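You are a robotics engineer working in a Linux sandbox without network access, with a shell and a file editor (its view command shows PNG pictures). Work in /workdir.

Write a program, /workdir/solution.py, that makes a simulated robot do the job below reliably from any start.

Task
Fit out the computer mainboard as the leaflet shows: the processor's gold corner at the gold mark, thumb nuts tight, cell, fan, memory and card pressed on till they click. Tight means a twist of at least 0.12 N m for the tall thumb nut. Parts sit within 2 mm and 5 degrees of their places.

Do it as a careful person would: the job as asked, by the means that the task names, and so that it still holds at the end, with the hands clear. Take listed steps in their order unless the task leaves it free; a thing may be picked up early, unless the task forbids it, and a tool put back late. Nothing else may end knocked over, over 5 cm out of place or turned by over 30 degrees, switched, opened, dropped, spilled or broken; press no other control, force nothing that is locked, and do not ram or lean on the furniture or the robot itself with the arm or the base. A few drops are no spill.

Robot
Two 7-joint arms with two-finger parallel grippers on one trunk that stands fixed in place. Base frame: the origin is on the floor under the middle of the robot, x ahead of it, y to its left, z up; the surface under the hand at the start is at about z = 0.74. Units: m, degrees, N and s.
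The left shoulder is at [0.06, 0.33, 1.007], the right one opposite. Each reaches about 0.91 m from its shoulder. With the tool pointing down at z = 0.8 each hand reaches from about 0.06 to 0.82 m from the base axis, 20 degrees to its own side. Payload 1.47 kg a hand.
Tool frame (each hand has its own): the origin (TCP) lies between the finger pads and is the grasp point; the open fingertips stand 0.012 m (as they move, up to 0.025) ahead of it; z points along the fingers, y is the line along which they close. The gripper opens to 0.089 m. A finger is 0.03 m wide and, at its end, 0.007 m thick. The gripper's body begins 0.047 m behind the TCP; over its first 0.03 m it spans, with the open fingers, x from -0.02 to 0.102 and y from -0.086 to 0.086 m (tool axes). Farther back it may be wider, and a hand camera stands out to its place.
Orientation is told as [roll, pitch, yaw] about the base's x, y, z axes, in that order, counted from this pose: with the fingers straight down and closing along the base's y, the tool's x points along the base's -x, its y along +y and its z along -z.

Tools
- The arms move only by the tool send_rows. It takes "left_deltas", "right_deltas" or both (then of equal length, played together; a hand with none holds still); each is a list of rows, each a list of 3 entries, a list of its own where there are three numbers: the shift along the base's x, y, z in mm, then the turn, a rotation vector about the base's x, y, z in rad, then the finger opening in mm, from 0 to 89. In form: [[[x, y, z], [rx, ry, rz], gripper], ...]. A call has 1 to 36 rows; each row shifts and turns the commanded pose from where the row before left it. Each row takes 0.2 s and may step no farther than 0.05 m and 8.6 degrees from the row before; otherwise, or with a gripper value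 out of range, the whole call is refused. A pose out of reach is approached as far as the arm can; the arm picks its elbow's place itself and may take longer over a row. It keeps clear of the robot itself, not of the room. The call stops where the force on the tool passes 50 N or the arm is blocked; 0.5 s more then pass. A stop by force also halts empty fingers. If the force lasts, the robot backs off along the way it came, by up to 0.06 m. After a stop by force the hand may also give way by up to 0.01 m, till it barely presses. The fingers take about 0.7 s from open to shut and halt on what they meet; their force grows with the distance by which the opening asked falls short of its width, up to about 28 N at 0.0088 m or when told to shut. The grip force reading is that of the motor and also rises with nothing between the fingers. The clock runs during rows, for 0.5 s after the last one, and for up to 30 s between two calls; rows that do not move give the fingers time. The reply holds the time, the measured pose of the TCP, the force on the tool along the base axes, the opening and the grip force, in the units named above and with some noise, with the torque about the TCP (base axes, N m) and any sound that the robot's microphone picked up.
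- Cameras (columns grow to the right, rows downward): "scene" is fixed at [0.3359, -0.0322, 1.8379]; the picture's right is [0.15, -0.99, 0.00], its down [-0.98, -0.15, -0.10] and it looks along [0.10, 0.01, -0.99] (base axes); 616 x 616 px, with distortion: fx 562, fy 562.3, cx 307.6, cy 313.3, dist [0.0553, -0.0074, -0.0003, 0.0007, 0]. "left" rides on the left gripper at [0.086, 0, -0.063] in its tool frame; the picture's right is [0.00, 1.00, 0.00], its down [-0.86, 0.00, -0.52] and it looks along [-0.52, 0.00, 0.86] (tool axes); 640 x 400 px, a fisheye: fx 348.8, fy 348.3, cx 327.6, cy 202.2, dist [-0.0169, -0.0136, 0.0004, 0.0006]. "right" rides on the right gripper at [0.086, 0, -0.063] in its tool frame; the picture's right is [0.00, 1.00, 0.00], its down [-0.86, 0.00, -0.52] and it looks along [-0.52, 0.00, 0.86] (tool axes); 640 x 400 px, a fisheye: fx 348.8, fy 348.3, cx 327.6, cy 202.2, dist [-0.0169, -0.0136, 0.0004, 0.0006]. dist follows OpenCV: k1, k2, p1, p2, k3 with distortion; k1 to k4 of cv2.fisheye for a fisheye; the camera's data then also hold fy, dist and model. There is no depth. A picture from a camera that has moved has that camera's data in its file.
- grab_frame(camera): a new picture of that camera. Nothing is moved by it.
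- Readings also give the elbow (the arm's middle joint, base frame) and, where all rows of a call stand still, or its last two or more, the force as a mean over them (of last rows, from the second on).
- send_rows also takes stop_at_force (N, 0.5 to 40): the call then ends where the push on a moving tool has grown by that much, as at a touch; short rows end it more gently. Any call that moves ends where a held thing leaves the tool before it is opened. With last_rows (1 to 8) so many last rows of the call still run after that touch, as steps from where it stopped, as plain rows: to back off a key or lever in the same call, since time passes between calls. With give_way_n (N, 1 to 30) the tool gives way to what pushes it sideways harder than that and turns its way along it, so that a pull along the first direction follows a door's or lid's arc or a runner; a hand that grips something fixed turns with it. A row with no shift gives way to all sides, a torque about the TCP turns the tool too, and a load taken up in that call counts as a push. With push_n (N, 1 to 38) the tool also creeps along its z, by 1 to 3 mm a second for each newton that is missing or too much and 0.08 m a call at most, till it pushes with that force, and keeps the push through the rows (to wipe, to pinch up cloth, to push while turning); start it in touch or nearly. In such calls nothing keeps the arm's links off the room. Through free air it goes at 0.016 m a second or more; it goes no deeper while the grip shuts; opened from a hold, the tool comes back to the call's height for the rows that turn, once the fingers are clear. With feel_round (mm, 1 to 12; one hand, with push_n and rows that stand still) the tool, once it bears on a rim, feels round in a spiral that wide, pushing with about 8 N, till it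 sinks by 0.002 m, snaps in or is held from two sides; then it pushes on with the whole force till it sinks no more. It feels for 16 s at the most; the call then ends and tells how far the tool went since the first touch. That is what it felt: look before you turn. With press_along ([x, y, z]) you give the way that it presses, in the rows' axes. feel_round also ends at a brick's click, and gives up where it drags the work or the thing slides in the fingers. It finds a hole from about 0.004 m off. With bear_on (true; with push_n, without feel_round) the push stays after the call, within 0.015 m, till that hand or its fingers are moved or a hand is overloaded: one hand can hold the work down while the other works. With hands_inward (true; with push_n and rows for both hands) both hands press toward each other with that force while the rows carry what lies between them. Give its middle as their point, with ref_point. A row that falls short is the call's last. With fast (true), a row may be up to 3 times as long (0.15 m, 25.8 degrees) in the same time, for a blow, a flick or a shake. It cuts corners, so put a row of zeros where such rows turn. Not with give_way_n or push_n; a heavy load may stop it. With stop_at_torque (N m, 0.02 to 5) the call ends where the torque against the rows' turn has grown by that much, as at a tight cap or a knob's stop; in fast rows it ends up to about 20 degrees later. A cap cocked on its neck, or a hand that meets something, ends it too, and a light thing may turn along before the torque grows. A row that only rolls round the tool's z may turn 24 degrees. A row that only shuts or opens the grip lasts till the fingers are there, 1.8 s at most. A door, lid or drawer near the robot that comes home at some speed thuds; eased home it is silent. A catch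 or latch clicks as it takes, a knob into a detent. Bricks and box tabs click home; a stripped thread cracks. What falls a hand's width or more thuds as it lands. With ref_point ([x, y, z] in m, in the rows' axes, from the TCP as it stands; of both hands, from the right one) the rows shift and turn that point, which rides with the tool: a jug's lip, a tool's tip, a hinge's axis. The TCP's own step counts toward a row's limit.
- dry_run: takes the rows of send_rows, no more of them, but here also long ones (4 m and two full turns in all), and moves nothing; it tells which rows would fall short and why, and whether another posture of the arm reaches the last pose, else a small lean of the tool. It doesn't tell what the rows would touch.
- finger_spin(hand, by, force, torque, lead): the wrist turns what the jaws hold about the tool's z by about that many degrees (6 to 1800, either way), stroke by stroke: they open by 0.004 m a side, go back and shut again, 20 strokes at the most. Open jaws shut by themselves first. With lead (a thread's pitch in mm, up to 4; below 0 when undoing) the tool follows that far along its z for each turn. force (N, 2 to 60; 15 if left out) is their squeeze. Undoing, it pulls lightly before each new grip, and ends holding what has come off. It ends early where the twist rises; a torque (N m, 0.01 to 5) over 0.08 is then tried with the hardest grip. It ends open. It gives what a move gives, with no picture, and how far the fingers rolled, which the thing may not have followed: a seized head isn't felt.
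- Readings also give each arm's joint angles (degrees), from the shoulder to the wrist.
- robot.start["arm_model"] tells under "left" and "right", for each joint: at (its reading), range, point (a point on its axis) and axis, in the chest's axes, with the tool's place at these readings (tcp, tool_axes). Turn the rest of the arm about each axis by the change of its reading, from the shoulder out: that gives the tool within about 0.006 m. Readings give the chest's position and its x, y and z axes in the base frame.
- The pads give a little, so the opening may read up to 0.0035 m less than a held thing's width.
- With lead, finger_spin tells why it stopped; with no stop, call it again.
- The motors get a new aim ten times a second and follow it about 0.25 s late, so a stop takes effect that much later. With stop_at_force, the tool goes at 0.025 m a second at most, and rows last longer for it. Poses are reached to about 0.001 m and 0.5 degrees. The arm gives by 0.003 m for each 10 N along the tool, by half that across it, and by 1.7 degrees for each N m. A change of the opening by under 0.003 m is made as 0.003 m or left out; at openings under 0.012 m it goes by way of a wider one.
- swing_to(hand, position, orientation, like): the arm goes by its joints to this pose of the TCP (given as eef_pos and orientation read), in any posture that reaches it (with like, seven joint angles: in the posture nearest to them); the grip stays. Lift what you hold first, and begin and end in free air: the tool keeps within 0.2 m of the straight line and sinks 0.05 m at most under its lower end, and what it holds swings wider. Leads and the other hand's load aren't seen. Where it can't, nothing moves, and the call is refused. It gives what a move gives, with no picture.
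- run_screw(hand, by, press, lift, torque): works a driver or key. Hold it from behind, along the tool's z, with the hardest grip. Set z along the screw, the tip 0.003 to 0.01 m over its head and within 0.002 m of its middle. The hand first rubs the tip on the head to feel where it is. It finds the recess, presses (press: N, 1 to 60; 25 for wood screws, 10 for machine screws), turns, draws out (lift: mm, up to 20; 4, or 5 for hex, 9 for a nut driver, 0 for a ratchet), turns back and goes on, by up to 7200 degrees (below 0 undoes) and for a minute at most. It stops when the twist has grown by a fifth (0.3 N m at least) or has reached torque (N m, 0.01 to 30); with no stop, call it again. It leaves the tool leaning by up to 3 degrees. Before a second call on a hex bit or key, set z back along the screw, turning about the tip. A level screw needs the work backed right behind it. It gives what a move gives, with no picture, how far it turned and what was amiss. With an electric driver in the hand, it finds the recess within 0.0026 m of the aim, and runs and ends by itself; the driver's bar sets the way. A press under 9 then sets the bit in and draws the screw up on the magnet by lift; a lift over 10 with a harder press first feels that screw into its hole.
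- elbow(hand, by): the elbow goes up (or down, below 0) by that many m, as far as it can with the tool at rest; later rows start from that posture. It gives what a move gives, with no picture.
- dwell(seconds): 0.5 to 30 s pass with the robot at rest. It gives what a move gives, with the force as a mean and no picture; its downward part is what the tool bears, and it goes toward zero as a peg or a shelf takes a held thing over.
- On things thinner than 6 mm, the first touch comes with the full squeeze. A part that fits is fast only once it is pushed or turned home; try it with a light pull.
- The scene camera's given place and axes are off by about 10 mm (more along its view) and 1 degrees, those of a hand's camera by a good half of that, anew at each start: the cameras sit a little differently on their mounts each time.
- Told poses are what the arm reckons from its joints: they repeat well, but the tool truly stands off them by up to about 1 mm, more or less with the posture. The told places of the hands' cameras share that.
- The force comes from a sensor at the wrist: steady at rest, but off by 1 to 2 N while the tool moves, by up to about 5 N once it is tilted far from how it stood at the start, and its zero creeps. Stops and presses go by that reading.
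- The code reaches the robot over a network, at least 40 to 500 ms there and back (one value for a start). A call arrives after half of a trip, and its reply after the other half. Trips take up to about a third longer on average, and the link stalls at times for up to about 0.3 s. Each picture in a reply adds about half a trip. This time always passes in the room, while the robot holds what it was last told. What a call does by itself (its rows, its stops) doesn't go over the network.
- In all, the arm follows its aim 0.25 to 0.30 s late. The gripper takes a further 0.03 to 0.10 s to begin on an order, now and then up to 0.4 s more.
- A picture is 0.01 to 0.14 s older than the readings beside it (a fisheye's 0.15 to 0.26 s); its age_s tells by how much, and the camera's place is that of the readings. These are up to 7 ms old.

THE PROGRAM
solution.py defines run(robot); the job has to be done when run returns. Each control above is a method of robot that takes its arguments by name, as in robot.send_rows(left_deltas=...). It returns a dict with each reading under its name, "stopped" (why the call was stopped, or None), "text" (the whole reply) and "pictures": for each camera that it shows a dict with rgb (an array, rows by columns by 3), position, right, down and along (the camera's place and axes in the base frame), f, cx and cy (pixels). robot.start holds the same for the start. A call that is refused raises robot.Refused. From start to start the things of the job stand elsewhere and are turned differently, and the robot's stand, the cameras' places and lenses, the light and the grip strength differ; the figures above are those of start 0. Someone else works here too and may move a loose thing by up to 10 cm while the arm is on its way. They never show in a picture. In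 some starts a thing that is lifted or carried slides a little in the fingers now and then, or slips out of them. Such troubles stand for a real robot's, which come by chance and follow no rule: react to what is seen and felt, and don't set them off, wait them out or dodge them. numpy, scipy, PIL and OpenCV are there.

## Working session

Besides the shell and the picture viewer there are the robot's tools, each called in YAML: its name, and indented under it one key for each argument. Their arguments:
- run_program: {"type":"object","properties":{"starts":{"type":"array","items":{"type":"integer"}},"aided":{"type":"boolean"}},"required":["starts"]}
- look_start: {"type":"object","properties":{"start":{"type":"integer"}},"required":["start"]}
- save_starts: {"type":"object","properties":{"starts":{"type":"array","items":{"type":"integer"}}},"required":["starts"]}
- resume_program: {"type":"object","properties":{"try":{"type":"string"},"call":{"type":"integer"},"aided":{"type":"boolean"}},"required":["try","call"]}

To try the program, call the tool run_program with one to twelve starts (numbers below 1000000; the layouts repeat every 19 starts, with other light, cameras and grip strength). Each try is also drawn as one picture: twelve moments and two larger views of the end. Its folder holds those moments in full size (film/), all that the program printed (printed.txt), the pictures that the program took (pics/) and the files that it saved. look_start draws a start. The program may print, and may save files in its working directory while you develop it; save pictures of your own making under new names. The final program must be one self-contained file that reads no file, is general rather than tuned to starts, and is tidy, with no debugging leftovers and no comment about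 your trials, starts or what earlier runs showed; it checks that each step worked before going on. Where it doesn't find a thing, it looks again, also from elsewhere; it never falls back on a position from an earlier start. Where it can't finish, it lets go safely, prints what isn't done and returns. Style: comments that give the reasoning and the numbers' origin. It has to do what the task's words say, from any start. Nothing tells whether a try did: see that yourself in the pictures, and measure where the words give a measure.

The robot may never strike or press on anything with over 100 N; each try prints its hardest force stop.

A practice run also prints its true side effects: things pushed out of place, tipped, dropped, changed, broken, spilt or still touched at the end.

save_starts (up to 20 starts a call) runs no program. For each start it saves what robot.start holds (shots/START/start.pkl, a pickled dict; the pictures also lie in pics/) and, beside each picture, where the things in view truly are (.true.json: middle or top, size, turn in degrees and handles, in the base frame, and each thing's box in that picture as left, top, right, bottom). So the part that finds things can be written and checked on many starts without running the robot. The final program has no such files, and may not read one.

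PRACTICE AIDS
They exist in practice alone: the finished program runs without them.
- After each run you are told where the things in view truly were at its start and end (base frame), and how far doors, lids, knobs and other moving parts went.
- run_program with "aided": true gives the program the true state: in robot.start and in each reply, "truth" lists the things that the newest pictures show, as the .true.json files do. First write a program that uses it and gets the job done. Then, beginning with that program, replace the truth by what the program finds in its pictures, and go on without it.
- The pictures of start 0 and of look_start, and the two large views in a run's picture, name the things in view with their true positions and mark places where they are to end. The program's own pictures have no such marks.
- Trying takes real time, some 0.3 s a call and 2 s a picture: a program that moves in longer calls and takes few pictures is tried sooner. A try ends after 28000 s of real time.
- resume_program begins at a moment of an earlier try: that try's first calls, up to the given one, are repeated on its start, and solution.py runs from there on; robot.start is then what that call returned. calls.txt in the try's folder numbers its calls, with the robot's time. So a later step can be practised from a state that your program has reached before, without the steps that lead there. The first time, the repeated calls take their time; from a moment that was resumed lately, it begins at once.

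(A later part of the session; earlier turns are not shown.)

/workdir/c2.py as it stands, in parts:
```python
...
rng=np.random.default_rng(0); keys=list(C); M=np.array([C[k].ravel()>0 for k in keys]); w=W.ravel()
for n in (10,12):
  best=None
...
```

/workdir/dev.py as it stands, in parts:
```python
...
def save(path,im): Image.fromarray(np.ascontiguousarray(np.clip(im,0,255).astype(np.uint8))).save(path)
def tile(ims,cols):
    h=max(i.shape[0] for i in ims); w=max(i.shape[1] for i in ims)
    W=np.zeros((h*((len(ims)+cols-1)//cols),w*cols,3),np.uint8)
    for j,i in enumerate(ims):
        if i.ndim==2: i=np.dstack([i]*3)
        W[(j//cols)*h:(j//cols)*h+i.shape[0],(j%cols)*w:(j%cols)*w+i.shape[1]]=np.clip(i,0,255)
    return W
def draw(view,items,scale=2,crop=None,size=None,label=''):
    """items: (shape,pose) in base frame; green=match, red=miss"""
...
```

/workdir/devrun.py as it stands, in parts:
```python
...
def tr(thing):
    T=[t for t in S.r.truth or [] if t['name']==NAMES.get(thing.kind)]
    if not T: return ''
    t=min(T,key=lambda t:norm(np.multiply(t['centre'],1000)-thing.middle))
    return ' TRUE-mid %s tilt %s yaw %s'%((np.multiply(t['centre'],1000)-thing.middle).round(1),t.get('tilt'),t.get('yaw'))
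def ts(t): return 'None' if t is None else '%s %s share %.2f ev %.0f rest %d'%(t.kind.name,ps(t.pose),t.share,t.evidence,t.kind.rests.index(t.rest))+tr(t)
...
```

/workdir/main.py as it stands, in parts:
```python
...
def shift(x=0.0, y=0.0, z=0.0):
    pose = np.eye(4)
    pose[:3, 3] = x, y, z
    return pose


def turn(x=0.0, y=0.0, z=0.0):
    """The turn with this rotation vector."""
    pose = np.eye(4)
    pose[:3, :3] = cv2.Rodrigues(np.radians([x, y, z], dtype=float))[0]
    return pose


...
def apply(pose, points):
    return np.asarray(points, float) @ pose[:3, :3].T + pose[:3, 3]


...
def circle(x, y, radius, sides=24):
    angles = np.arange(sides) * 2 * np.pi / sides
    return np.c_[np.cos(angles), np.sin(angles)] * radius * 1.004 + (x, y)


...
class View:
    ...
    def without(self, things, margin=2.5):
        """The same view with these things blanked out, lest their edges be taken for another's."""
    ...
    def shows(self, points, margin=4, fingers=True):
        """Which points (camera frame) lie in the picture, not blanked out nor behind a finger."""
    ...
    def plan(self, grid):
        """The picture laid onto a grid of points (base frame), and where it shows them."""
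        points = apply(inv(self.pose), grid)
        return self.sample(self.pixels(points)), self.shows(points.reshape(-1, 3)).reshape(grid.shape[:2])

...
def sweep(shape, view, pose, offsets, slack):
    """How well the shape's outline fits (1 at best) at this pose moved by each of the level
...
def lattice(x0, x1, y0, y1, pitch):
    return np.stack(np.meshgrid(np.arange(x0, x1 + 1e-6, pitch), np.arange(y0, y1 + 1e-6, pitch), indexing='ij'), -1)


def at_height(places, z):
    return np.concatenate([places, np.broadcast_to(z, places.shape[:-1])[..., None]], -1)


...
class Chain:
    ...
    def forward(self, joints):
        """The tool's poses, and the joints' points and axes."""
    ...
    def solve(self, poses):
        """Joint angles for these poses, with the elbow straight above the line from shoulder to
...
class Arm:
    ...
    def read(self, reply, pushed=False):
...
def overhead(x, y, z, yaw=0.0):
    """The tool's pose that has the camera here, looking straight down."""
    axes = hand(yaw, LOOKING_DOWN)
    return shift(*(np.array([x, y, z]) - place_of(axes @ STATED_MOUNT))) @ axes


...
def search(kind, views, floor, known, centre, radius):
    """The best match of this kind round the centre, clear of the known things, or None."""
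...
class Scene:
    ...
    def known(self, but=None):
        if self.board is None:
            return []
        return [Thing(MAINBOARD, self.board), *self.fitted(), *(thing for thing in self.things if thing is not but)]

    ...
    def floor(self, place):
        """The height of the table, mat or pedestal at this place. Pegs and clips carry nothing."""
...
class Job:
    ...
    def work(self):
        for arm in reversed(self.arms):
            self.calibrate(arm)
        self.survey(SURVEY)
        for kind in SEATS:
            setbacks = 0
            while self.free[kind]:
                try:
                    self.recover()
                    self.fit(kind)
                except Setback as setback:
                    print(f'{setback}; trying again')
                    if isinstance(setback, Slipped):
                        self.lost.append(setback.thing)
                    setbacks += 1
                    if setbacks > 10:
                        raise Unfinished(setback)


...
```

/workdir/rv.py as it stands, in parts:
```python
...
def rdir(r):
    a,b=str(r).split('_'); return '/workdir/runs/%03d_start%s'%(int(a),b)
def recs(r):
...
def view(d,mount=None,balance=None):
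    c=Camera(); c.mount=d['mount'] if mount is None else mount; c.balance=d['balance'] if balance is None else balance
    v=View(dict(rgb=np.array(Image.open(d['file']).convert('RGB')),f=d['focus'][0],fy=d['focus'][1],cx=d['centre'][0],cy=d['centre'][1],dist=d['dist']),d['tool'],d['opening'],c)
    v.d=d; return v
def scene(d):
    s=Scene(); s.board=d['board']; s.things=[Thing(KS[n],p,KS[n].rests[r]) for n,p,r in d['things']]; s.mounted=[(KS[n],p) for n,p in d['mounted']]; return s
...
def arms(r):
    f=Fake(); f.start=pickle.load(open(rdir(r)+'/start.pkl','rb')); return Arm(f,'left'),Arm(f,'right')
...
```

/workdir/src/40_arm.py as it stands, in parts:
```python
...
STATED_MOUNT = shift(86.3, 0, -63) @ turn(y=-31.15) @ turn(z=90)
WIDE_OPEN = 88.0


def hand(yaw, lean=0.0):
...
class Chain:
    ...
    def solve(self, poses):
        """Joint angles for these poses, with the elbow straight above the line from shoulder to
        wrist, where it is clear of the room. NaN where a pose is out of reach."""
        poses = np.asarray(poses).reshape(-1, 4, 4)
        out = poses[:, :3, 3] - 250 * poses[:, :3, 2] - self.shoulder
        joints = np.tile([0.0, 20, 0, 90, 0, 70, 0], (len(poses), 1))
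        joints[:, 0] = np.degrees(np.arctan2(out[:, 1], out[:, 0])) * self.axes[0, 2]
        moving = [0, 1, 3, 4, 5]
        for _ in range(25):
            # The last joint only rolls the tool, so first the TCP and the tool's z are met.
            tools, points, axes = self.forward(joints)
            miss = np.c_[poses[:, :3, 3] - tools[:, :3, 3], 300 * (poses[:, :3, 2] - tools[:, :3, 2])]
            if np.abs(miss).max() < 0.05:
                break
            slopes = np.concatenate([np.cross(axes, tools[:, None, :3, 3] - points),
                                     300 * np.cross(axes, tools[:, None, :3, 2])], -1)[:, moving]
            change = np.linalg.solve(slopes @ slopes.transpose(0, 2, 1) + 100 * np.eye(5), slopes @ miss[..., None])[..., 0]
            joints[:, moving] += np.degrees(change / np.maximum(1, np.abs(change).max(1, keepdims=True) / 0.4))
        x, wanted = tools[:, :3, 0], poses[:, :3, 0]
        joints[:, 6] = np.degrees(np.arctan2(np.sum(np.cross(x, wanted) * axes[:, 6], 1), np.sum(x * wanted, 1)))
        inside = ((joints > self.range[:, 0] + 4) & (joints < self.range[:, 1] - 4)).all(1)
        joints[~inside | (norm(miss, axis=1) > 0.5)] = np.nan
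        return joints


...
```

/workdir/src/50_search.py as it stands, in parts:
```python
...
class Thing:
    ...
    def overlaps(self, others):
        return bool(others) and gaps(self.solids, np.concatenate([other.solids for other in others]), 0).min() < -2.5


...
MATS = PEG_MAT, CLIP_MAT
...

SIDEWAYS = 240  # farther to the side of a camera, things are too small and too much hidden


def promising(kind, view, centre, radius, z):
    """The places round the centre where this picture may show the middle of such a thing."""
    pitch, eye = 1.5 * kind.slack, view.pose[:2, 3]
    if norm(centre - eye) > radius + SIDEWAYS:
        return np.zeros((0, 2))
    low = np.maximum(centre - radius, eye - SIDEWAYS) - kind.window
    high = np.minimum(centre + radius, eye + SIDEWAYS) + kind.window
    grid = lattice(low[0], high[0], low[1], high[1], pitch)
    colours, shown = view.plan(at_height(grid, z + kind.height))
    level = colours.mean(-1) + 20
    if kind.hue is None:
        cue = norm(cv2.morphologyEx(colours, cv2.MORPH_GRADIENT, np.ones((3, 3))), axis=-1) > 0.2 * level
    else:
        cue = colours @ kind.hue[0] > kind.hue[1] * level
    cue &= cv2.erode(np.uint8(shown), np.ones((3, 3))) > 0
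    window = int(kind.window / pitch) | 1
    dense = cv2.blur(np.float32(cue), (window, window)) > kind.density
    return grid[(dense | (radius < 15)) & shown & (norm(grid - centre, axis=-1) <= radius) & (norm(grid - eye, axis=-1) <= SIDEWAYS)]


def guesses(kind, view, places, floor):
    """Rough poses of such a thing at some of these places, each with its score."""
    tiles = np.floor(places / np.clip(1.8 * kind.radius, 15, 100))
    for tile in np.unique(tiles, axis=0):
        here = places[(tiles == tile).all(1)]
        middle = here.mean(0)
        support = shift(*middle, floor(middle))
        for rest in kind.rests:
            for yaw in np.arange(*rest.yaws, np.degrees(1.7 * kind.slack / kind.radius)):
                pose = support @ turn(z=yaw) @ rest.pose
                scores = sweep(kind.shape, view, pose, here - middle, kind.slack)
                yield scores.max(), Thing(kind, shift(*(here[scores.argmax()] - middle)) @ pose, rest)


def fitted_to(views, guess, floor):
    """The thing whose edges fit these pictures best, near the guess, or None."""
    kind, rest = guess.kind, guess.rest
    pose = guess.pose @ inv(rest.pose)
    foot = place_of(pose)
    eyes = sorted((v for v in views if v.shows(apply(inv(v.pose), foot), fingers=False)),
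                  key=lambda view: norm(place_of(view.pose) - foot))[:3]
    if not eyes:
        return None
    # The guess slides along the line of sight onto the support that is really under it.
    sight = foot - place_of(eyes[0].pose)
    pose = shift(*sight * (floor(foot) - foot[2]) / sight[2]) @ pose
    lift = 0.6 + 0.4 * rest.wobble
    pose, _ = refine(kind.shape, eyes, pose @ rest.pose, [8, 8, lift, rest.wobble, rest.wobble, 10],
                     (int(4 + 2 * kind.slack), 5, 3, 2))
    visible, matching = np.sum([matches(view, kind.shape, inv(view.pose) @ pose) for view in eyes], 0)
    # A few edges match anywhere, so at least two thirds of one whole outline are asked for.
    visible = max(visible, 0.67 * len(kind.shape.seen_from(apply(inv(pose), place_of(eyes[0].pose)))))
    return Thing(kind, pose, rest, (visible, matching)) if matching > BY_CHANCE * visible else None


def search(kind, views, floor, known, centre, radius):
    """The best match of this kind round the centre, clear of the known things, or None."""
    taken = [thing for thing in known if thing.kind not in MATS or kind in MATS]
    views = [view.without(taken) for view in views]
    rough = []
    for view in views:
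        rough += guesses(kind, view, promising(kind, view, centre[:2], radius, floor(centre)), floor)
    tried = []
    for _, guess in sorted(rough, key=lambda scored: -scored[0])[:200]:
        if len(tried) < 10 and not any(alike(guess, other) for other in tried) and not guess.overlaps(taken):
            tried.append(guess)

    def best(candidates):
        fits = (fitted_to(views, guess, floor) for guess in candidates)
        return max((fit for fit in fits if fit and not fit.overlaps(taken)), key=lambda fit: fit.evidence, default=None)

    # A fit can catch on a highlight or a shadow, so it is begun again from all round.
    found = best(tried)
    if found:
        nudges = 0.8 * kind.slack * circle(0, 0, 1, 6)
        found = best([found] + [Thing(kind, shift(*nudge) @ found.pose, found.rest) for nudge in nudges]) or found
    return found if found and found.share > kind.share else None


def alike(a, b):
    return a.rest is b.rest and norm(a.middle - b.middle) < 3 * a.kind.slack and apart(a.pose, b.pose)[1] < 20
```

```bash
cd /workdir; for s in 0 1 3 7 8 10 11 12 13; do echo "== $s"; G='examine thumb|PRINT' W=170 ./lg 22_$s | grep -v memory | sed -e 's/@ examine thumb nut//; s/TRUE-mid/T/; s/; trying again//'; done
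```

```text
== 0
@ PRINT the spacer is not where it was
 [776.2 189.1 743.9] yaw 109.9 tilt 80.6 share 0.77 ev 60 rest 0 T [-0.2 0.5 -0.6] tilt 83 yaw -8.0 moved [0.5 -0.2 -0.2]
 [670.9 235.2 750.] yaw 102.3 tilt 86.0 share 0.64 ev 45 rest 0 T [-0.1 -0.1 -0.6] tilt 83 yaw -10.0 moved [1.2 0.6 -0.]
 [648.2 292.1 748.5] yaw 52.0 tilt 82.8 share 0.82 ev 74 rest 0 T [-0.4 0.5 0.7] tilt 83 yaw 157.0 moved [-2.3 2.7 -1.1]
 [717.6 395.7 745.2] yaw 104.3 tilt 84.8 share 0.62 ev 41 rest 0 T [0.2 -0.1 -0.2] tilt 83 yaw -5.0 moved [-1.7 -0.6 2.4]
== 1
@ PRINT the processor has slipped out of the fingers
== 3
@ PRINT the spacer is not where it was
 [688.3 125.5 744.7] yaw -7.1 tilt 82.6 share 0.68 ev 28 rest 0 T [-0.5 -0.9 0.4] tilt 83 yaw 84.0 moved [5.5 -35.3 -1.2]
@ PRINT the thumb nut lies otherwise than it did
 [747.2 214.1 745.3] yaw -51.6 tilt 83.6 share 0.60 ev 39 rest 0 T [0.2 -0.6 -0.8] tilt 83 yaw 57.0 moved [0.2 0.1 -0.2]
 [774.3 254.4 744.8] yaw 32.0 tilt 83.2 share 0.76 ev 64 rest 0 T [0.2 -1.3 -0.5] tilt 83 yaw -84.0 moved [0.3 -1. 1.2]
 [753. 382.5 745.1] yaw 153.1 tilt 81.0 share 0.50 ev 25 rest 0 T [2. 3.8 -1.6] tilt 83 yaw -118.0 moved [-1. -4. 1.3]
 [687.5 128. 745.5] yaw -5.5 tilt 84.5 share 0.43 ev 13 rest 0 T [0.2 -5.3 -0.6] tilt 83 yaw 87.0 moved [-0.6 4.4 -0.]
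 [437.3 -16.1 744.8] yaw 135.0 tilt 83.2 share 0.83 ev 74 rest 0 T [-0.1 -0.3 -0.5] tilt 83 yaw -135.0 moved [1.6 0.7 -1.]
== 7
 [573.5 389.7 747.5] yaw -1.3 tilt 83.1 share 0.42 ev 14 rest 0 T [-1.9 3. -3.2] tilt 83 yaw 115.0 moved [2.1 -4.4 3.8]
 [767.7 284.9 749.9] yaw 137.8 tilt 90.3 share 0.70 ev 55 rest 0 T [-0.4 -0.8 -0.7] tilt 90 yaw 42.0 moved [-0.1 -0.9 1.2]
 [732. 181.4 749.2] yaw 86.6 tilt 84.9 share 0.69 ev 57 rest 0 T [-0.9 -0.8 -0.2] tilt 83 yaw -27.0 moved [1.5 -0.3 0.6]
 [420.5 16.2 747.8] yaw -51.4 tilt 85.3 share 0.47 ev 19 rest 0 T [3.7 -0.4 -2.7] tilt 83 yaw 22.0 moved [-4.1 0.6 2.8]
@ PRINT the thumb nut lies otherwise than it did
 [457.7 -13.5 745.5] yaw 135.4 tilt 83.8 share 0.68 ev 50 rest 0 T [-1.2 -1.6 -1.] tilt 83 yaw 22.0 moved [4.8 1.3 -1.7]
@ PRINT the thumb nut lies otherwise than it did
 [457. -14.8 744.6] yaw 139.7 tilt 83.3 share 0.71 ev 59 rest 0 T [-1.1 -0.8 -0.2] tilt 83 yaw 22.0 moved [-0.1 -0.8 -0.7]
 [758.1 170.5 749.6] yaw 160.2 tilt 90.3 share 0.83 ev 44 rest 0 T [-0.1 -0.5 -0.5] tilt 90 yaw 78.0 moved [-0.5 1.2 3.5]
 [426. 17.8 744.7] yaw -48.4 tilt 83.7 share 0.57 ev 37 rest 0 T [-1.3 -1.5 -0.2] tilt 83 yaw 69.0 moved [1.1 1.3 -0.7]
@ PRINT the fingers did not get hold of the fan
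== 8
@ PRINT the spacer is not where it was
@ PRINT the heat sink has slipped out of the fingers
 [664.3 314.6 749.8] yaw 70.6 tilt 84.2 share 0.73 ev 62 rest 0 T [-0.4 -0.1 -0.1] tilt 83 yaw -171.0 moved [-3.4 1.9 -0.9]
@ PRINT the thumb nut has slipped out of the fingers
 [610.4 313.9 751.5] yaw 169.7 tilt 95.6 share 0.82 ev 48 rest 0 T [1.7 -1.1 4.7] tilt 94 yaw 62.0 moved [-2.6 0.9 -2.6]
@ PRINT the thumb nut lies otherwise than it did
 [662.7 312. 750.2] yaw 74.7 tilt 85.2 share 0.70 ev 56 rest 0 T [-0.2 0.5 -1.1] tilt 83 yaw -172.0 moved [0.4 -0.7 -0.]
 [612.2 313.9 754.8] yaw -163.1 tilt 93.0 share 0.75 ev 63 rest 0 T [-0.1 -0.8 0.4] tilt 94 yaw 62.0 moved [1.8 -0.3 4.3]
 [704.4 270.1 747.3] yaw -98.5 tilt 88.1 share 0.45 ev 16 rest 0 T [1.4 8.3 3.9] tilt 83 yaw -173.0 moved [-4.8 -6.9 -3.8]
@ PRINT the thumb nut lies otherwise than it did
 [692.2 228.5 749.1] yaw 73.3 tilt 87.7 share 0.45 ev 15 rest 0 T [1.4 6.7 2.] tilt 83 yaw -173.0 moved [-0.1 1.6 2.]
@ PRINT the thumb nut lies otherwise than it did
 [681.4 -142.2 748.5] yaw -3.1 tilt 83.1 share 0.58 ev 14 rest 0 T [-62.7 192.2 41.8] tilt 0 yaw 5.0 moved [6.5 -1. -0.]
@ PRINT the thumb nut lies otherwise than it did
 [689.9 461.8 746.4] yaw -113.2 tilt 80.8 share 0.58 ev 39 rest 0 T [-0.3 -0.3 -1.] tilt 78 yaw 124.0 moved [-0.3 0.4 0.6]
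 [693.4 235.1 748.7] yaw 76.1 tilt 83.1 share 0.79 ev 52 rest 0 T [0.1 0.3 0.6] tilt 83 yaw -173.0 moved [-1. -0.1 0.2]
 [438.9 21.9 744.6] yaw -95.3 tilt 83.4 share 0.79 ev 70 rest 0 T [-0.1 0.4 -0.2] tilt 83 yaw 24.0 moved [-0.8 -0.4 -0.4]
== 10
== 11
 [696.1 284.3 744.1] yaw 2.0 tilt 0.5 share 0.75 ev 56 rest 1 T [0. -0.2 -0.6] tilt 0 yaw 90.0 moved [0.1 -0.2 -0.2]
 [735.2 120. 744.7] yaw -10.7 tilt 85.4 share 0.66 ev 35 rest 0 T [4.4 -0.2 0.6] tilt 83 yaw -113.0 moved [-4.5 -0.4 -0.2]
@ PRINT the left arm has no free way: it found no way there; nothing moved
 [775.4 310.9 745.9] yaw 96.3 tilt 85.1 share 0.69 ev 55 rest 0 T [-0.4 0.1 0.2] tilt 83 yaw -174.0 moved [0.4 0.4 0.4]
 [403.4 -8.6 746.3] yaw 21.9 tilt 85.1 share 0.73 ev 61 rest 0 T [0.1 -0.5 -1.2] tilt 83 yaw -83.0 moved [3. 2.4 1.]
 [798.6 253.8 744.2] yaw 64.0 tilt 83.4 share 0.68 ev 56 rest 0 T [0.3 -0.2 1.2] tilt 83 yaw -113.0 moved [0.1 -0. -0.7]
 [437.8 -15.1 746.4] yaw 137.0 tilt 84.6 share 0.83 ev 78 rest 0 T [-0. 0.3 -0.6] tilt 83 yaw 31.0 moved [2.8 1.5 1.3]
== 12
 [753.2 308.2 745.1] yaw -30.3 tilt 84.0 share 0.69 ev 53 rest 0 T [0.2 -0.3 -0.4] tilt 83 yaw 75.0 moved [-1.2 -1.5 1.2]
 [741.6 107.4 746.] yaw -119.3 tilt 84.8 share 0.70 ev 54 rest 0 T [-0.3 -1. -1.] tilt 83 yaw 126.0 moved [1. -0.5 2.]
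 [707.6 408.2 745.3] yaw 161.0 tilt 83.7 share 0.63 ev 42 rest 0 T [0.7 -0.1 -0.8] tilt 83 yaw -131.0 moved [-0.7 -0.4 2.3]
 [693.7 225.5 749.1] yaw -158.3 tilt 89.2 share 0.64 ev 36 rest 0 T [1. 1. 1.6] tilt 83 yaw 120.0 moved [-4. 0.4 -3.8]
@ PRINT the thumb nut lies otherwise than it did
 [695.4 226.9 749.] yaw -121.4 tilt 83.9 share 0.69 ev 57 rest 0 T [-0.7 -0.5 -0.4] tilt 83 yaw 120.0 moved [1.7 1.5 1.9]
 [396.5 -16.4 744.7] yaw 137.2 tilt 83.2 share 0.87 ev 83 rest 0 T [-0.4 -0.1 -0.4] tilt 83 yaw 23.0 moved [-0. -0.2 -0.2]
== 13
 [642.4 192.2 749.6] yaw 91.2 tilt 83.1 share 0.79 ev 63 rest 0 T [0.3 0.6 -1.4] tilt 83 yaw -163.0 moved [-3.3 -0.1 -0.2]
 [753.6 333.8 745.5] yaw -19.2 tilt 83.8 share 0.69 ev 54 rest 0 T [0.4 -0.1 -0.9] tilt 83 yaw 93.0 moved [-0.5 -2.4 1.7]
 [569.1 180.3 750.] yaw -14.7 tilt 84.5 share 0.78 ev 69 rest 0 T [1.6 -1.4 -1.1] tilt 83 yaw -132.0 moved [-2.1 -0.7 1.9]
@ PRINT the right arm has no free way: it found no way there; nothing moved
 [414.2 -16.1 744.1] yaw 121.5 tilt 79.5 share 0.50 ev 25 rest 0 T [-2.7 -3.8 -1.3] tilt 83 yaw 6.0 moved [2.4 3.3 0.2]
 [540.9 296.8 749.2] yaw 2.4 tilt 83.0 share 0.82 ev 59 rest 0 T [0.9 0.3 0.] tilt 83 yaw 120.0 moved [-0.4 1.6 1.1]
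 [384.2 -15.6 744.7] yaw 35.5 tilt 83.9 share 0.79 ev 67 rest 0 T [-0. -0.2 -0.1] tilt 83 yaw 158.0 moved [-0.2 0.1 -0.9]
```

```bash
cd /workdir; cat > e1.py <<'E'
"""offline: all examine pairs of a kind"""
from rv import *
NAMES={'processor':'processor','cell':'coin cell','spacer':'nylon spacer','heat sink':'finned heat sink','thumb nut':'tall thumb nut','fan':'square fan','memory stick':'memory stick','card':'network card'}
def cases(kind,runs):
    for r in runs:
        R=recs(r); ex=[d for d in R if d['stack'] and d['stack'][-1]=='examine']
        L=open(rdir(r)+'/log.txt').read().split('\n'); plans=[]; cur=None
        for l in L:
            if l.startswith('@ PLAN'): cur=l
            if l.startswith('#') and ' pic ' in l: plans.append((int(l[1:].split()[0]),cur))
        plans=dict(plans)
        for a,b in zip(ex[::2],ex[1::2]):
            l=plans[a['n']]
            if not l.startswith('@ PLAN '+kind): continue
            mid=np.array(l.split('[')[1].split(']')[0].split(),float); sc=scene(a)
            t=min(sc.things,key=lambda t:norm(t.middle-mid))
            T=[np.multiply(u['centre'],1000) for u in b['truth'] if u['name']==NAMES[kind]]
            if not T: continue
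            yield r,a['n'],[view(a),view(b)],sc,t,np.array(T)
RUNS=['21_4']+['22_%d'%s for s in (0,2,3,7,8,11,12,13)]
if __name__=='__main__':
    kind=sys.argv[1]; ims=[]; E=[]; t0=time.time()
    for r,n,V,sc,t,T in cases(kind,RUNS):
        if norm(T-t.middle,axis=1).min()>12: continue
        s=search(t.kind,V,sc.floor,sc.known(but=t),t.middle,10)
        if s is None: print(r,n,'none'); continue
        e=T[norm(T-s.middle,axis=1).argmin()]-s.middle; E.append((norm(e),s.share))
        if norm(e)>2.5:
            print(r,n,e.round(1),'%.2f'%s.share); ims+=[draw(v,[(s.kind.shape,s.pose)],crop=25,size=260,label='%s %d'%(r,n)) for v in V]
    E=np.array(E); print(len(E),'median',np.median(E,0),'>2.5:',(E[:,0]>2.5).sum(),'min share',np.sort(E[:,1])[:6],'%.0fs'%(time.time()-t0))
    if ims: save('v/e1.png',tile(ims[:24],6))
E
python3 e1.py 'thumb nut'
```

```text
21_4 602 [  0.4 -11.6   1.7] 0.50
22_2 268 none
22_3 497 [ 2.   3.8 -1.6] 0.50
22_3 633 [ 0.2 -5.3 -0.6] 0.43
22_7 282 [-1.9  3.  -3.2] 0.42
22_7 509 [ 3.7 -0.4 -2.7] 0.47
22_8 358 [ 1.7 -1.1  4.7] 0.82
22_8 569 [1.4 8.3 3.9] 0.45
22_8 574 [1.4 6.7 2. ] 0.45
22_11 360 [ 4.4 -0.2  0.6] 0.66
22_13 495 [-2.7 -3.8 -1.3] 0.50
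61 median [1.05 0.7 ] >2.5: 10 min share [0.42 0.43 0.45 0.45 0.47 0.5 ] 25s
```

View /workdir/v/e1.png

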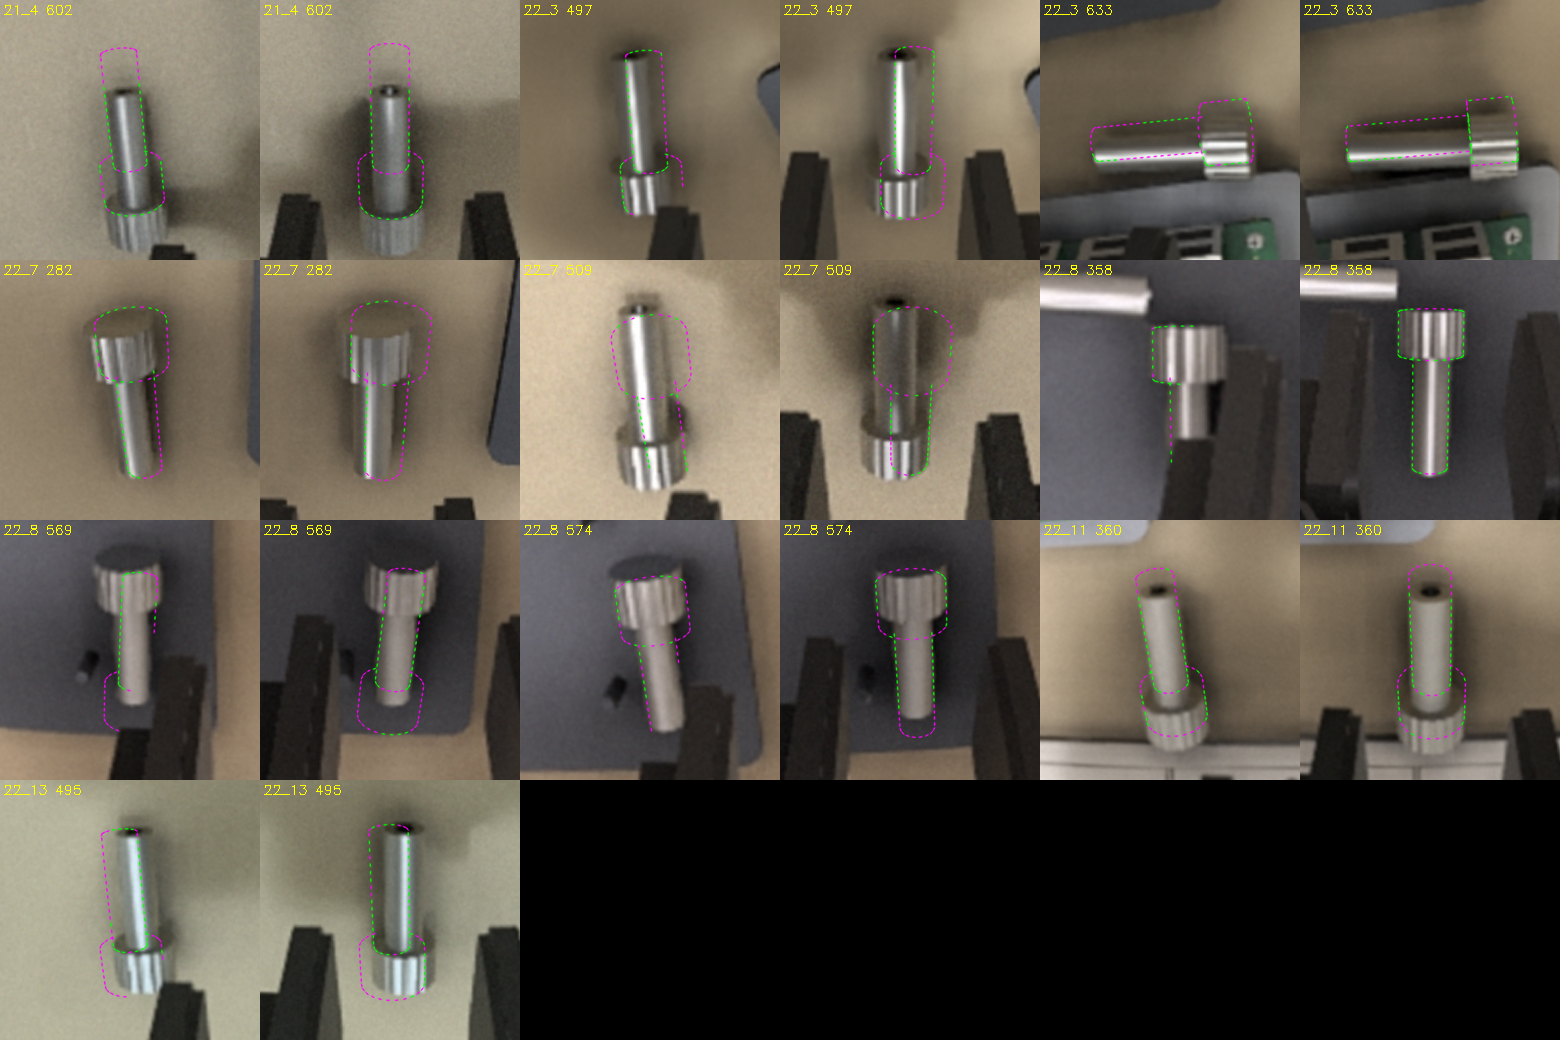

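```bash
cd /workdir; cp -r src src_022; python3 - <<'E'
import re
p='src/50_search.py'; s=open(p).read()
a=s.index('SIDEWAYS = 240'); 
s=s[:a]+'''SIDEWAYS = 240  # farther to the side of a camera, things are too small and too much hidden


def promising(kind, view, centre, radius, z, pitch):
    """The places round the centre where this picture may show the middle of such a thing."""
    eye = view.pose[:2, 3]
    if norm(centre - eye) > radius + SIDEWAYS:
        return np.zeros((0, 2))
    low = np.maximum(centre - radius, eye - SIDEWAYS) - kind.window
    high = np.minimum(centre + radius, eye + SIDEWAYS) + kind.window
    grid = lattice(low[0], high[0], low[1], high[1], pitch)
    colours, shown = view.plan(at_height(grid, z + kind.height))
    level = colours.mean(-1) + 20
    if kind.hue is None:
        cue = norm(cv2.morphologyEx(colours, cv2.MORPH_GRADIENT, np.ones((3, 3))), axis=-1) > 0.2 * level
    else:
        cue = colours @ kind.hue[0] > kind.hue[1] * level
    cue &= cv2.erode(np.uint8(shown), np.ones((3, 3))) > 0
    window = int(kind.window / pitch) | 1
    dense = cv2.blur(np.float32(cue), (window, window)) > kind.density
    return grid[(dense | (radius < 15)) & shown & (norm(grid - centre, axis=-1) <= radius) & (norm(grid - eye, axis=-1) <= SIDEWAYS)]


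def guesses(kind, view, centre, radius, floor):
    """Rough poses of such a thing round the centre, each with its score."""
    slack = kind.slack * (FINE if radius < 15 else 1)
    places = promising(kind, view, centre[:2], radius, floor(centre), 1.5 * slack)
    tiles = np.floor(places / np.clip(1.8 * kind.radius, 15, 100))
    for tile in np.unique(tiles, axis=0):
        here = places[(tiles == tile).all(1)]
        middle = here.mean(0)
        support = shift(*middle, floor(middle))
        for rest in kind.rests:
            for yaw in np.arange(*rest.yaws, np.degrees(1.7 * slack / kind.radius)):
                pose = support @ turn(z=yaw) @ rest.pose
                scores = sweep(kind.shape, view, pose, here - middle, slack)
                yield scores.max(), Thing(kind, shift(*(here[scores.argmax()] - middle)) @ pose, rest)

FINE=float(__import__('os').environ.get('FINE',0.5))
BIG=float(__import__('os').environ.get('BIG',2.2))
''' + s[s.index('def fitted_to'):]
a=s.index('def search('); b=s.index('def alike')
s=s[:a]+'''def search(kind, views, floor, known, centre, radius):
    """The best match of this kind round the centre, clear of the known things, or None."""
    taken = [thing for thing in known if thing.kind not in MATS or kind in MATS]
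    views = [view.without(taken) for view in views]
    rough = [scored for view in views for scored in guesses(kind, view, centre, radius, floor)]
    tried = []
    for _, guess in sorted(rough, key=lambda scored: -scored[0])[:200]:
        if len(tried) < 10 and not any(alike(guess, other) for other in tried) and not guess.overlaps(taken):
            tried.append(guess)

    def best(candidates):
        fits = (fitted_to(views, guess, floor) for guess in candidates)
        return max((fit for fit in fits if fit and not fit.overlaps(taken)), key=lambda fit: fit.evidence, default=None)

    # A fit can catch on a highlight or a shadow, so it is begun again from all round.
    found = best(tried)
    for size in (0.8, BIG, BIG, 0.8) if BIG else (0.8,):
        if found:
            nudges = size * kind.slack * circle(0, 0, 1, 6)
            found = best([found] + [Thing(kind, shift(*nudge) @ found.pose, found.rest) for nudge in nudges]) or found
    return found if found and found.share > kind.share else None


'''+s[b:]
open(p,'w').write(s)
E
(FINE=0.5 BIG=0 python3 e1.py 'thumb nut' > /tmp/a.txt &  sleep 2; FINE=1 BIG=2.2 python3 e1.py 'thumb nut' > /tmp/b.txt; wait); cat /tmp/a.txt /tmp/b.txt; FINE=0.5 BIG=2.2 python3 e1.py 'thumb nut'
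```

```text
21_4 373 [0.3 2.  1.6] 0.51
22_2 268 [3.  0.6 0.3] 0.43
22_3 497 [ 2.   3.8 -1.7] 0.50
22_8 358 [ 1.5 -1.1  3.6] 0.87
62 median [0.96 0.71] >2.5: 4 min share [0.43 0.5  0.51 0.55 0.57 0.6 ] 42s
21_4 373 [0.3 2.  1.5] 0.51
21_4 602 [ 0.4 -3.3  0.8] 0.60
22_2 268 none
22_3 633 [ 0.3  3.  -3.1] 0.85
22_7 509 [ 0.1 -2.4 -3.9] 0.51
22_8 358 [ 1.4 -1.   2.9] 0.88
22_8 569 [1.5 7.2 1.3] 0.46
61 median [1.03 0.71] >2.5: 6 min share [0.46 0.51 0.51 0.55 0.58 0.59] 43s
22_3 633 [ 0.3  3.4 -2.6] 0.84
22_8 358 [ 1.4 -1.   2.9] 0.88
62 median [0.97 0.72] >2.5: 2 min share [0.5  0.58 0.58 0.59 0.6  0.61] 57s
```

```bash
cd /workdir; python3 - <<'E'
p='src/40_arm.py'; s=open(p).read()
s=s.replace("""        inside = ((joints > self.range[:, 0] + 4) & (joints < self.range[:, 1] - 4)).all(1)
""","""        inside = ((joints > self.range[:, 0] + 4) & (joints < self.range[:, 1] - 4)).all(1)
        inside &= points[:, 3, 1] > RIGHTMOST_ELBOW
""")
s=s.replace("""WIDE_OPEN = 88.0
""","""WIDE_OPEN = 88.0
RIGHTMOST_ELBOW = -390.0  # the wall on the right stands as near as 0.49 m, and the elbow is thick
""")
open(p,'w').write(s)
E
sed -i 's/for n in (10,12):/for n in (10,11):/' c2.py; python3 c2.py | tail -60
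```

```text
computer mainboard 19 [582. -35.] [683. 108.]
processor 19 [457. 151.] [610. 305.]
finned heat sink 19 [ 337. -239.] [563. 184.]
nylon spacer 76 [388. -57.] [808. 493.]
coin cell 19 [469. 236.] [610. 390.]
tall thumb nut 76 [564.  77.] [860. 544.]
square fan 19 [ 383. -421.] [ 595. -120.]
memory stick 38 [ 613. -299.] [739. -48.]
network card 19 [ 628. -441.] [ 814. -113.]
reach
300 xxxxxxxxxx....xxxxxxxxxxxxxxxxxxxxxxxx...xx.
320 xxxxxxxxxxxxxxxxxxxxxxxxxxxxxxxxxxxxxxxxxxxx
340 xxxxxxxxxxxxxxxxxxxxxxxxxxxxxxxxxxxxxxxxxxxx
360 xxxxxxxxxxxxxxxxxxxxxxxxxxxxxxxxxxxxxxxxxxxx
380 xxxxxxxxxxxxxxxxxxxxxxxxxxxxxxxxxxxxxxxxxxxx
400 xxxxxxxxxxxxxxxxxxxxxxxxxxxxxxxxxxxxxxxxxxxx
420 xxxxxxxxxxxxxxxxxxxxxxxxxxxxxxxxxxxxxxxxxxxx
440 xxxxxxxxxxxxxxxxxxxxxxxxxxxxxxxxxxxxxxxxxxxx
10 157.7 [(340, -140), (340, 160), (340, 520), (380, -240), (500, 240), (560, -220), (580, 360), (700, 40), (720, -260), (740, 360)]
 880 ..111111111111111.................1..........11..
 850 .11111111111111111.1..........11.111111111111111.
 820 1111111111111111112111111111111122111111111111111
 790 1111111111111111122111111111111222211111111111111
 760 1111111111111111222211111111111222211111111111111
 730 1112111111111122222211111111112222221111111111111
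 700 1122221112111223332211111111112233332111211222111
 670 2222221112111222333111...1..112333332111211122211
 640 21111111132222223432221..1...22333321111211122221
 610 111111122322222223221111.1...11112211111211111111
 580 11111122222222222222111111...11111111111111111111
 550 1111111112112222222211111...111122222222222222111
 520 1111111112111222222111111211122333322232112222211
 490 11...1221211121112211111331112333332223221222222.
 460 1111112223111112111222233322122222222232221111211
 430 1111112222221112111222333222222222222232221111111
 400 1111111111211112111111232222222222222222222111111
 370 1111111111221112111111222222221121121121112111111
 340 11111111122211111111111222222111211.1111111111111
 310 11..111111221111...1..122222111.1...111111....11.
11 102.8 [(340, 140), (340, 520), (380, -240), (380, -80), (440, 260), (560, -240), (580, 140), (580, 360), (720, -260), (740, 40), (740, 360)]
 880 ..111111111111111.111111111111111.1..........11..
 850 .11111111111111112111111111111111211111111111111.
 820 1111111111111111222111111111111122211111111111111
 790 1111111111111111222111111111111222211111111111111
 760 1111111111111111222211111111111222221111111111111
 730 1112111111111133222211111221112222221111111111111
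 700 1122221112111333443322111211112223332111211222211
 670 2222221112112333444222111211121333322111211122221
 640 2111111112122222232111111211111223221111211122222
 610 1111111112122222222211111211112111111111211111112
 580 1111111122333333333322111111112111111111111111111
 550 1111111112123333322221111111122122222222222222111
 520 1111121112122333322121111222222333332222111222211
 490 11...12212112121122121121221223333332223111222221
 460 1111122223111222222232333222222222222223211111121
 430 1111222222212222222222333222232222222223211111111
 400 1111122222211121112222333222232222222222221111111
 370 1111122222221121112223332222233222221121111111111
 340 1111111111221121111111322222112211111111111111111
 310 11..1111111211211...1.1222221121...111111.....11.
```

```bash
cd /workdir; cat > c3.py <<'E'
from rv import *
R=recs('21_0'); v=view(R[12]); A=arms('21_0')
g=lattice(290,880,-460,560,10)
def cover(x,y,z=1000.):
    t=overhead(x,y,z)
    for a in (A[::-1] if y<0 else A):
        q=a.chain.solve(t)[0]
        if np.isfinite(q).all(): break
    else: return None
    w=copy.copy(v); w.tool=t
    P=apply(inv(w.pose),at_height(g,748.)).reshape(-1,3)
    sh=w.shows(P).reshape(g.shape[:2])&(norm(g-w.pose[:2,3],axis=-1)<215)
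    return cv2.erode(np.uint8(sh),np.ones((3,3)),borderValue=1),a.name,q,a.chain.forward(q[None])[1][0,3]
for x in range(300,520,20): print(x,''.join((lambda c:'.' if c is None else c[1][0] if c[2][3]<168 else c[1][0].upper())(cover(x,y)) for y in range(560,-320,-20)))
C={}
for x in range(320,800,20):
    for y in range(-300,540,20):
        c=cover(x,y)
        if c is not None and c[2][3]<168 and (y>-140 or c[1]=='right'): C[x,y]=c[0]
W=np.ones(g.shape[:2]); W[(abs(g[...,0]-620)<70)&(abs(g[...,1]-30)<60)]=0; W[(g[...,0]>840)]*=0.2;  W[(g[...,0]<370)]*=0.3; W[(g[...,1]>500)]*=0.3; W[(g[...,1]<-300)&(g[...,0]<370)]=0; W[(g[...,1]>420)&(g[...,0]<450)]*=0.1
rng=np.random.default_rng(0); keys=list(C); M=np.array([C[k].ravel()>0 for k in keys]); w=W.ravel()
for n in (10,11):
  best=None
  for trial in range(12):
    S=list(rng.choice(len(keys),n))
    for it in range(6):
        for i in range(n):
            rest=M[S[:i]+S[i+1:]].sum(0); gain=w*np.where(rest==0,1,np.where(rest==1,0.1,0)); S[i]=int(np.argmax(M@gain))
    miss=(w*~M[S].any(0)).sum()
    if best is None or miss<best[0]: best=miss,S
  print(n,best[0])
  for k in sorted(keys[i] for i in best[1]): c=cover(*k); print(k,c[1],c[2].round(0),c[3].round(0))
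  Cc=M[best[1]].sum(0).reshape(g.shape[:2])
  for i in range(g.shape[0]-1,-1,-3): print('%4d'%g[i,0,0],''.join(str(c) if c else '.' for c in Cc[i,::-2]))
E
python3 c3.py
```

```text
300 lLL......rrrrrrrrrrrrLLllllllrllllllllllllll
320 lLLL.....rrrrrrrrrrrLLLllllllrrlllllllllllll
340 lLLL......rrrrrrrrrrLLLllllllrrlllllllllllll
360 llLLL.....rrrrrrrrrLLLlllllllrrrllllllllllll
380 lllLLL....rrrrrrrrLLLllllllllrrrrlllllllllll
400 lllLLLL...rrrrrrrLLLLllllllllrrrrrrlllllllll
420 llllLLLLL.rrrrrLLLLLlllllllllrrrrrrrrRRRRRll
440 llllllLLLLLLLLLLLLlllllllllllrrrrrrrrrrRRRRR
460 lllllllLLLLLLLLLLllllllllllllrrrrrrrrrrrRRRR
480 llllllllllLLLLlllllllllllllllrrrrrrrrrrrrrrR
500 lllllllllllllllllllllllllllllrrrrrrrrrrrrrrr
10 138.20200000000003
(340, -100) left [ 71.   4.   0. 129. -43.  45. 101.] [  84.  262. 1296.]
(380, 280) right [ 74.  37.   0.  82. -36.  58.  93.] [ 121. -121. 1210.]
(460, -220) right [ 16. -28.   0. 166. -35.  14.  48.] [ -28. -355. 1290.]
(480, 80) left [ 37.  -9.   0. 146. -48.  24.  78.] [  66.  326. 1305.]
(520, 380) left [ -5. -17.   0. 160.  20.   7. -24.] [  23.  327. 1302.]
(580, -280) right [  4.  -6.   0. 149. -19.   6.  23.] [  84. -328. 1304.]
(700, 40) left [ 28.  26.   0. 103. -33.  26.  54.] [ 215.  248. 1247.]
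(700, 260) left [  6.  15.   0. 123. -15.  12.  20.] [ 184.  317. 1277.]
(740, -280) right [  4.  21.   0. 115.  -9.  14.  12.] [ 212. -319. 1263.]
(740, 380) left [ -4.  21.   0. 115.   9.  14. -12.] [ 212.  341. 1263.]
 880 ..111111111111111..................111111111111111..
 850 .11111111211111111..21.........11.11111111111111111.
 820 1111111122222222222222221111111112211111111111111111
 790 1111111222222222223222222111111112221111111111111111
 760 1111112222222222233322222111111112221111111111111111
 730 1111112222222222233322222211111122223111111111122111
 700 1111121112111222333322222211111112233221112111222221
 670 111211111211.12312322221111..11112333221112111222222
 640 1.11112223221112131222211.1...1112221111112111111122
 610 11111112121111121231111221211111.2221111112122111111
 580 1111111111111112222111111121111132222222222222221111
 550 1111111111111112222211111111111223222221112112222111
 520 1111111122222223333322111111112223322221112111222111
 490 1111111112112233333322211112112222311122112111111111
 460 1111121112111233333221111.122333333222222221111111..
 430 11...111121111122332211111112233332211121121111111..
 400 .....11112111112222211113111223333221112111111111...
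 370 ....1111111111111111111131111112211111121111...11...
 340 .....111111...1...11111221111111111111121111........
 310 .....111111...1...111111111111...1..11111111........
11 82.08
(360, -40) right [ 58. -19.   0. 154. -46.  37.  94.] [  36. -368. 1301.]
(360, 360) right [ 78.  58.   0.  46. -32.  72.  87.] [ 117.  -60. 1119.]
(440, -180) right [ 25. -29.   0. 165. -41.  19.  61.] [ -25. -370. 1290.]
(480, -280) right [  6. -27.   0. 167. -19.   9.  24.] [ -25. -338. 1292.]
(480, 260) left [  8. -26.   0. 166. -26.  10.  33.] [ -19.  342. 1294.]
(580, 140) left [ 21.   1.   0. 138. -42.  16.  60.] [ 114.  309. 1299.]
(580, 360) left [ -2.  -6.   0. 149.  12.   6. -14.] [  82.  331. 1304.]
(640, -260) right [  6.   5.   0. 136. -21.   9.  26.] [ 138. -322. 1294.]
(740, -280) right [  4.  21.   0. 115.  -9.  14.  12.] [ 212. -319. 1263.]
(740, 60) left [ 25.  31.   0.  97. -28.  27.  47.] [ 237.  249. 1232.]
(740, 380) left [ -4.  21.   0. 115.   9.  14. -12.] [ 212.  341. 1263.]
 880 ..111111111111111.111111111111111..111111111111111..
 850 .11111111111111112111111111111111111111111111111111.
 820 1111111111111111222111111111111112211111111111111111
 790 1111111111111111222111111111111112221111111111221111
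 760 1111111111111111222211111111111112332222222222222211
 730 1111211111111114322211111122111123332222222222222221
 700 1112221112111233444322111211121123332221112111222222
 670 1122221112111333444322111211122123322221112111222222
 640 1111111112112222232211111211111112111111112111111122
 610 1111111123223333333332211211111111122211122122222211
 580 1111111222233333333332221111111222333322232222222222
 550 1111112111212333332222112111122213222222232222111221
 520 1111112111212233332212111211222112222222232222211111
 490 ..11122222322322222212122211233233333322222222211111
 460 ..11122222321112112112222211222233333331112112221111
 430 .111112222221112111212222112222223333332112111221111
 400 1111112222211112111222222111222223222311112111221111
 370 11111111111111121111211211112222221112111121111...11
 340 1111111...1..11111112111111...1..11112111....1......
 310 1111111...1...111111.111111...1...111211............
```

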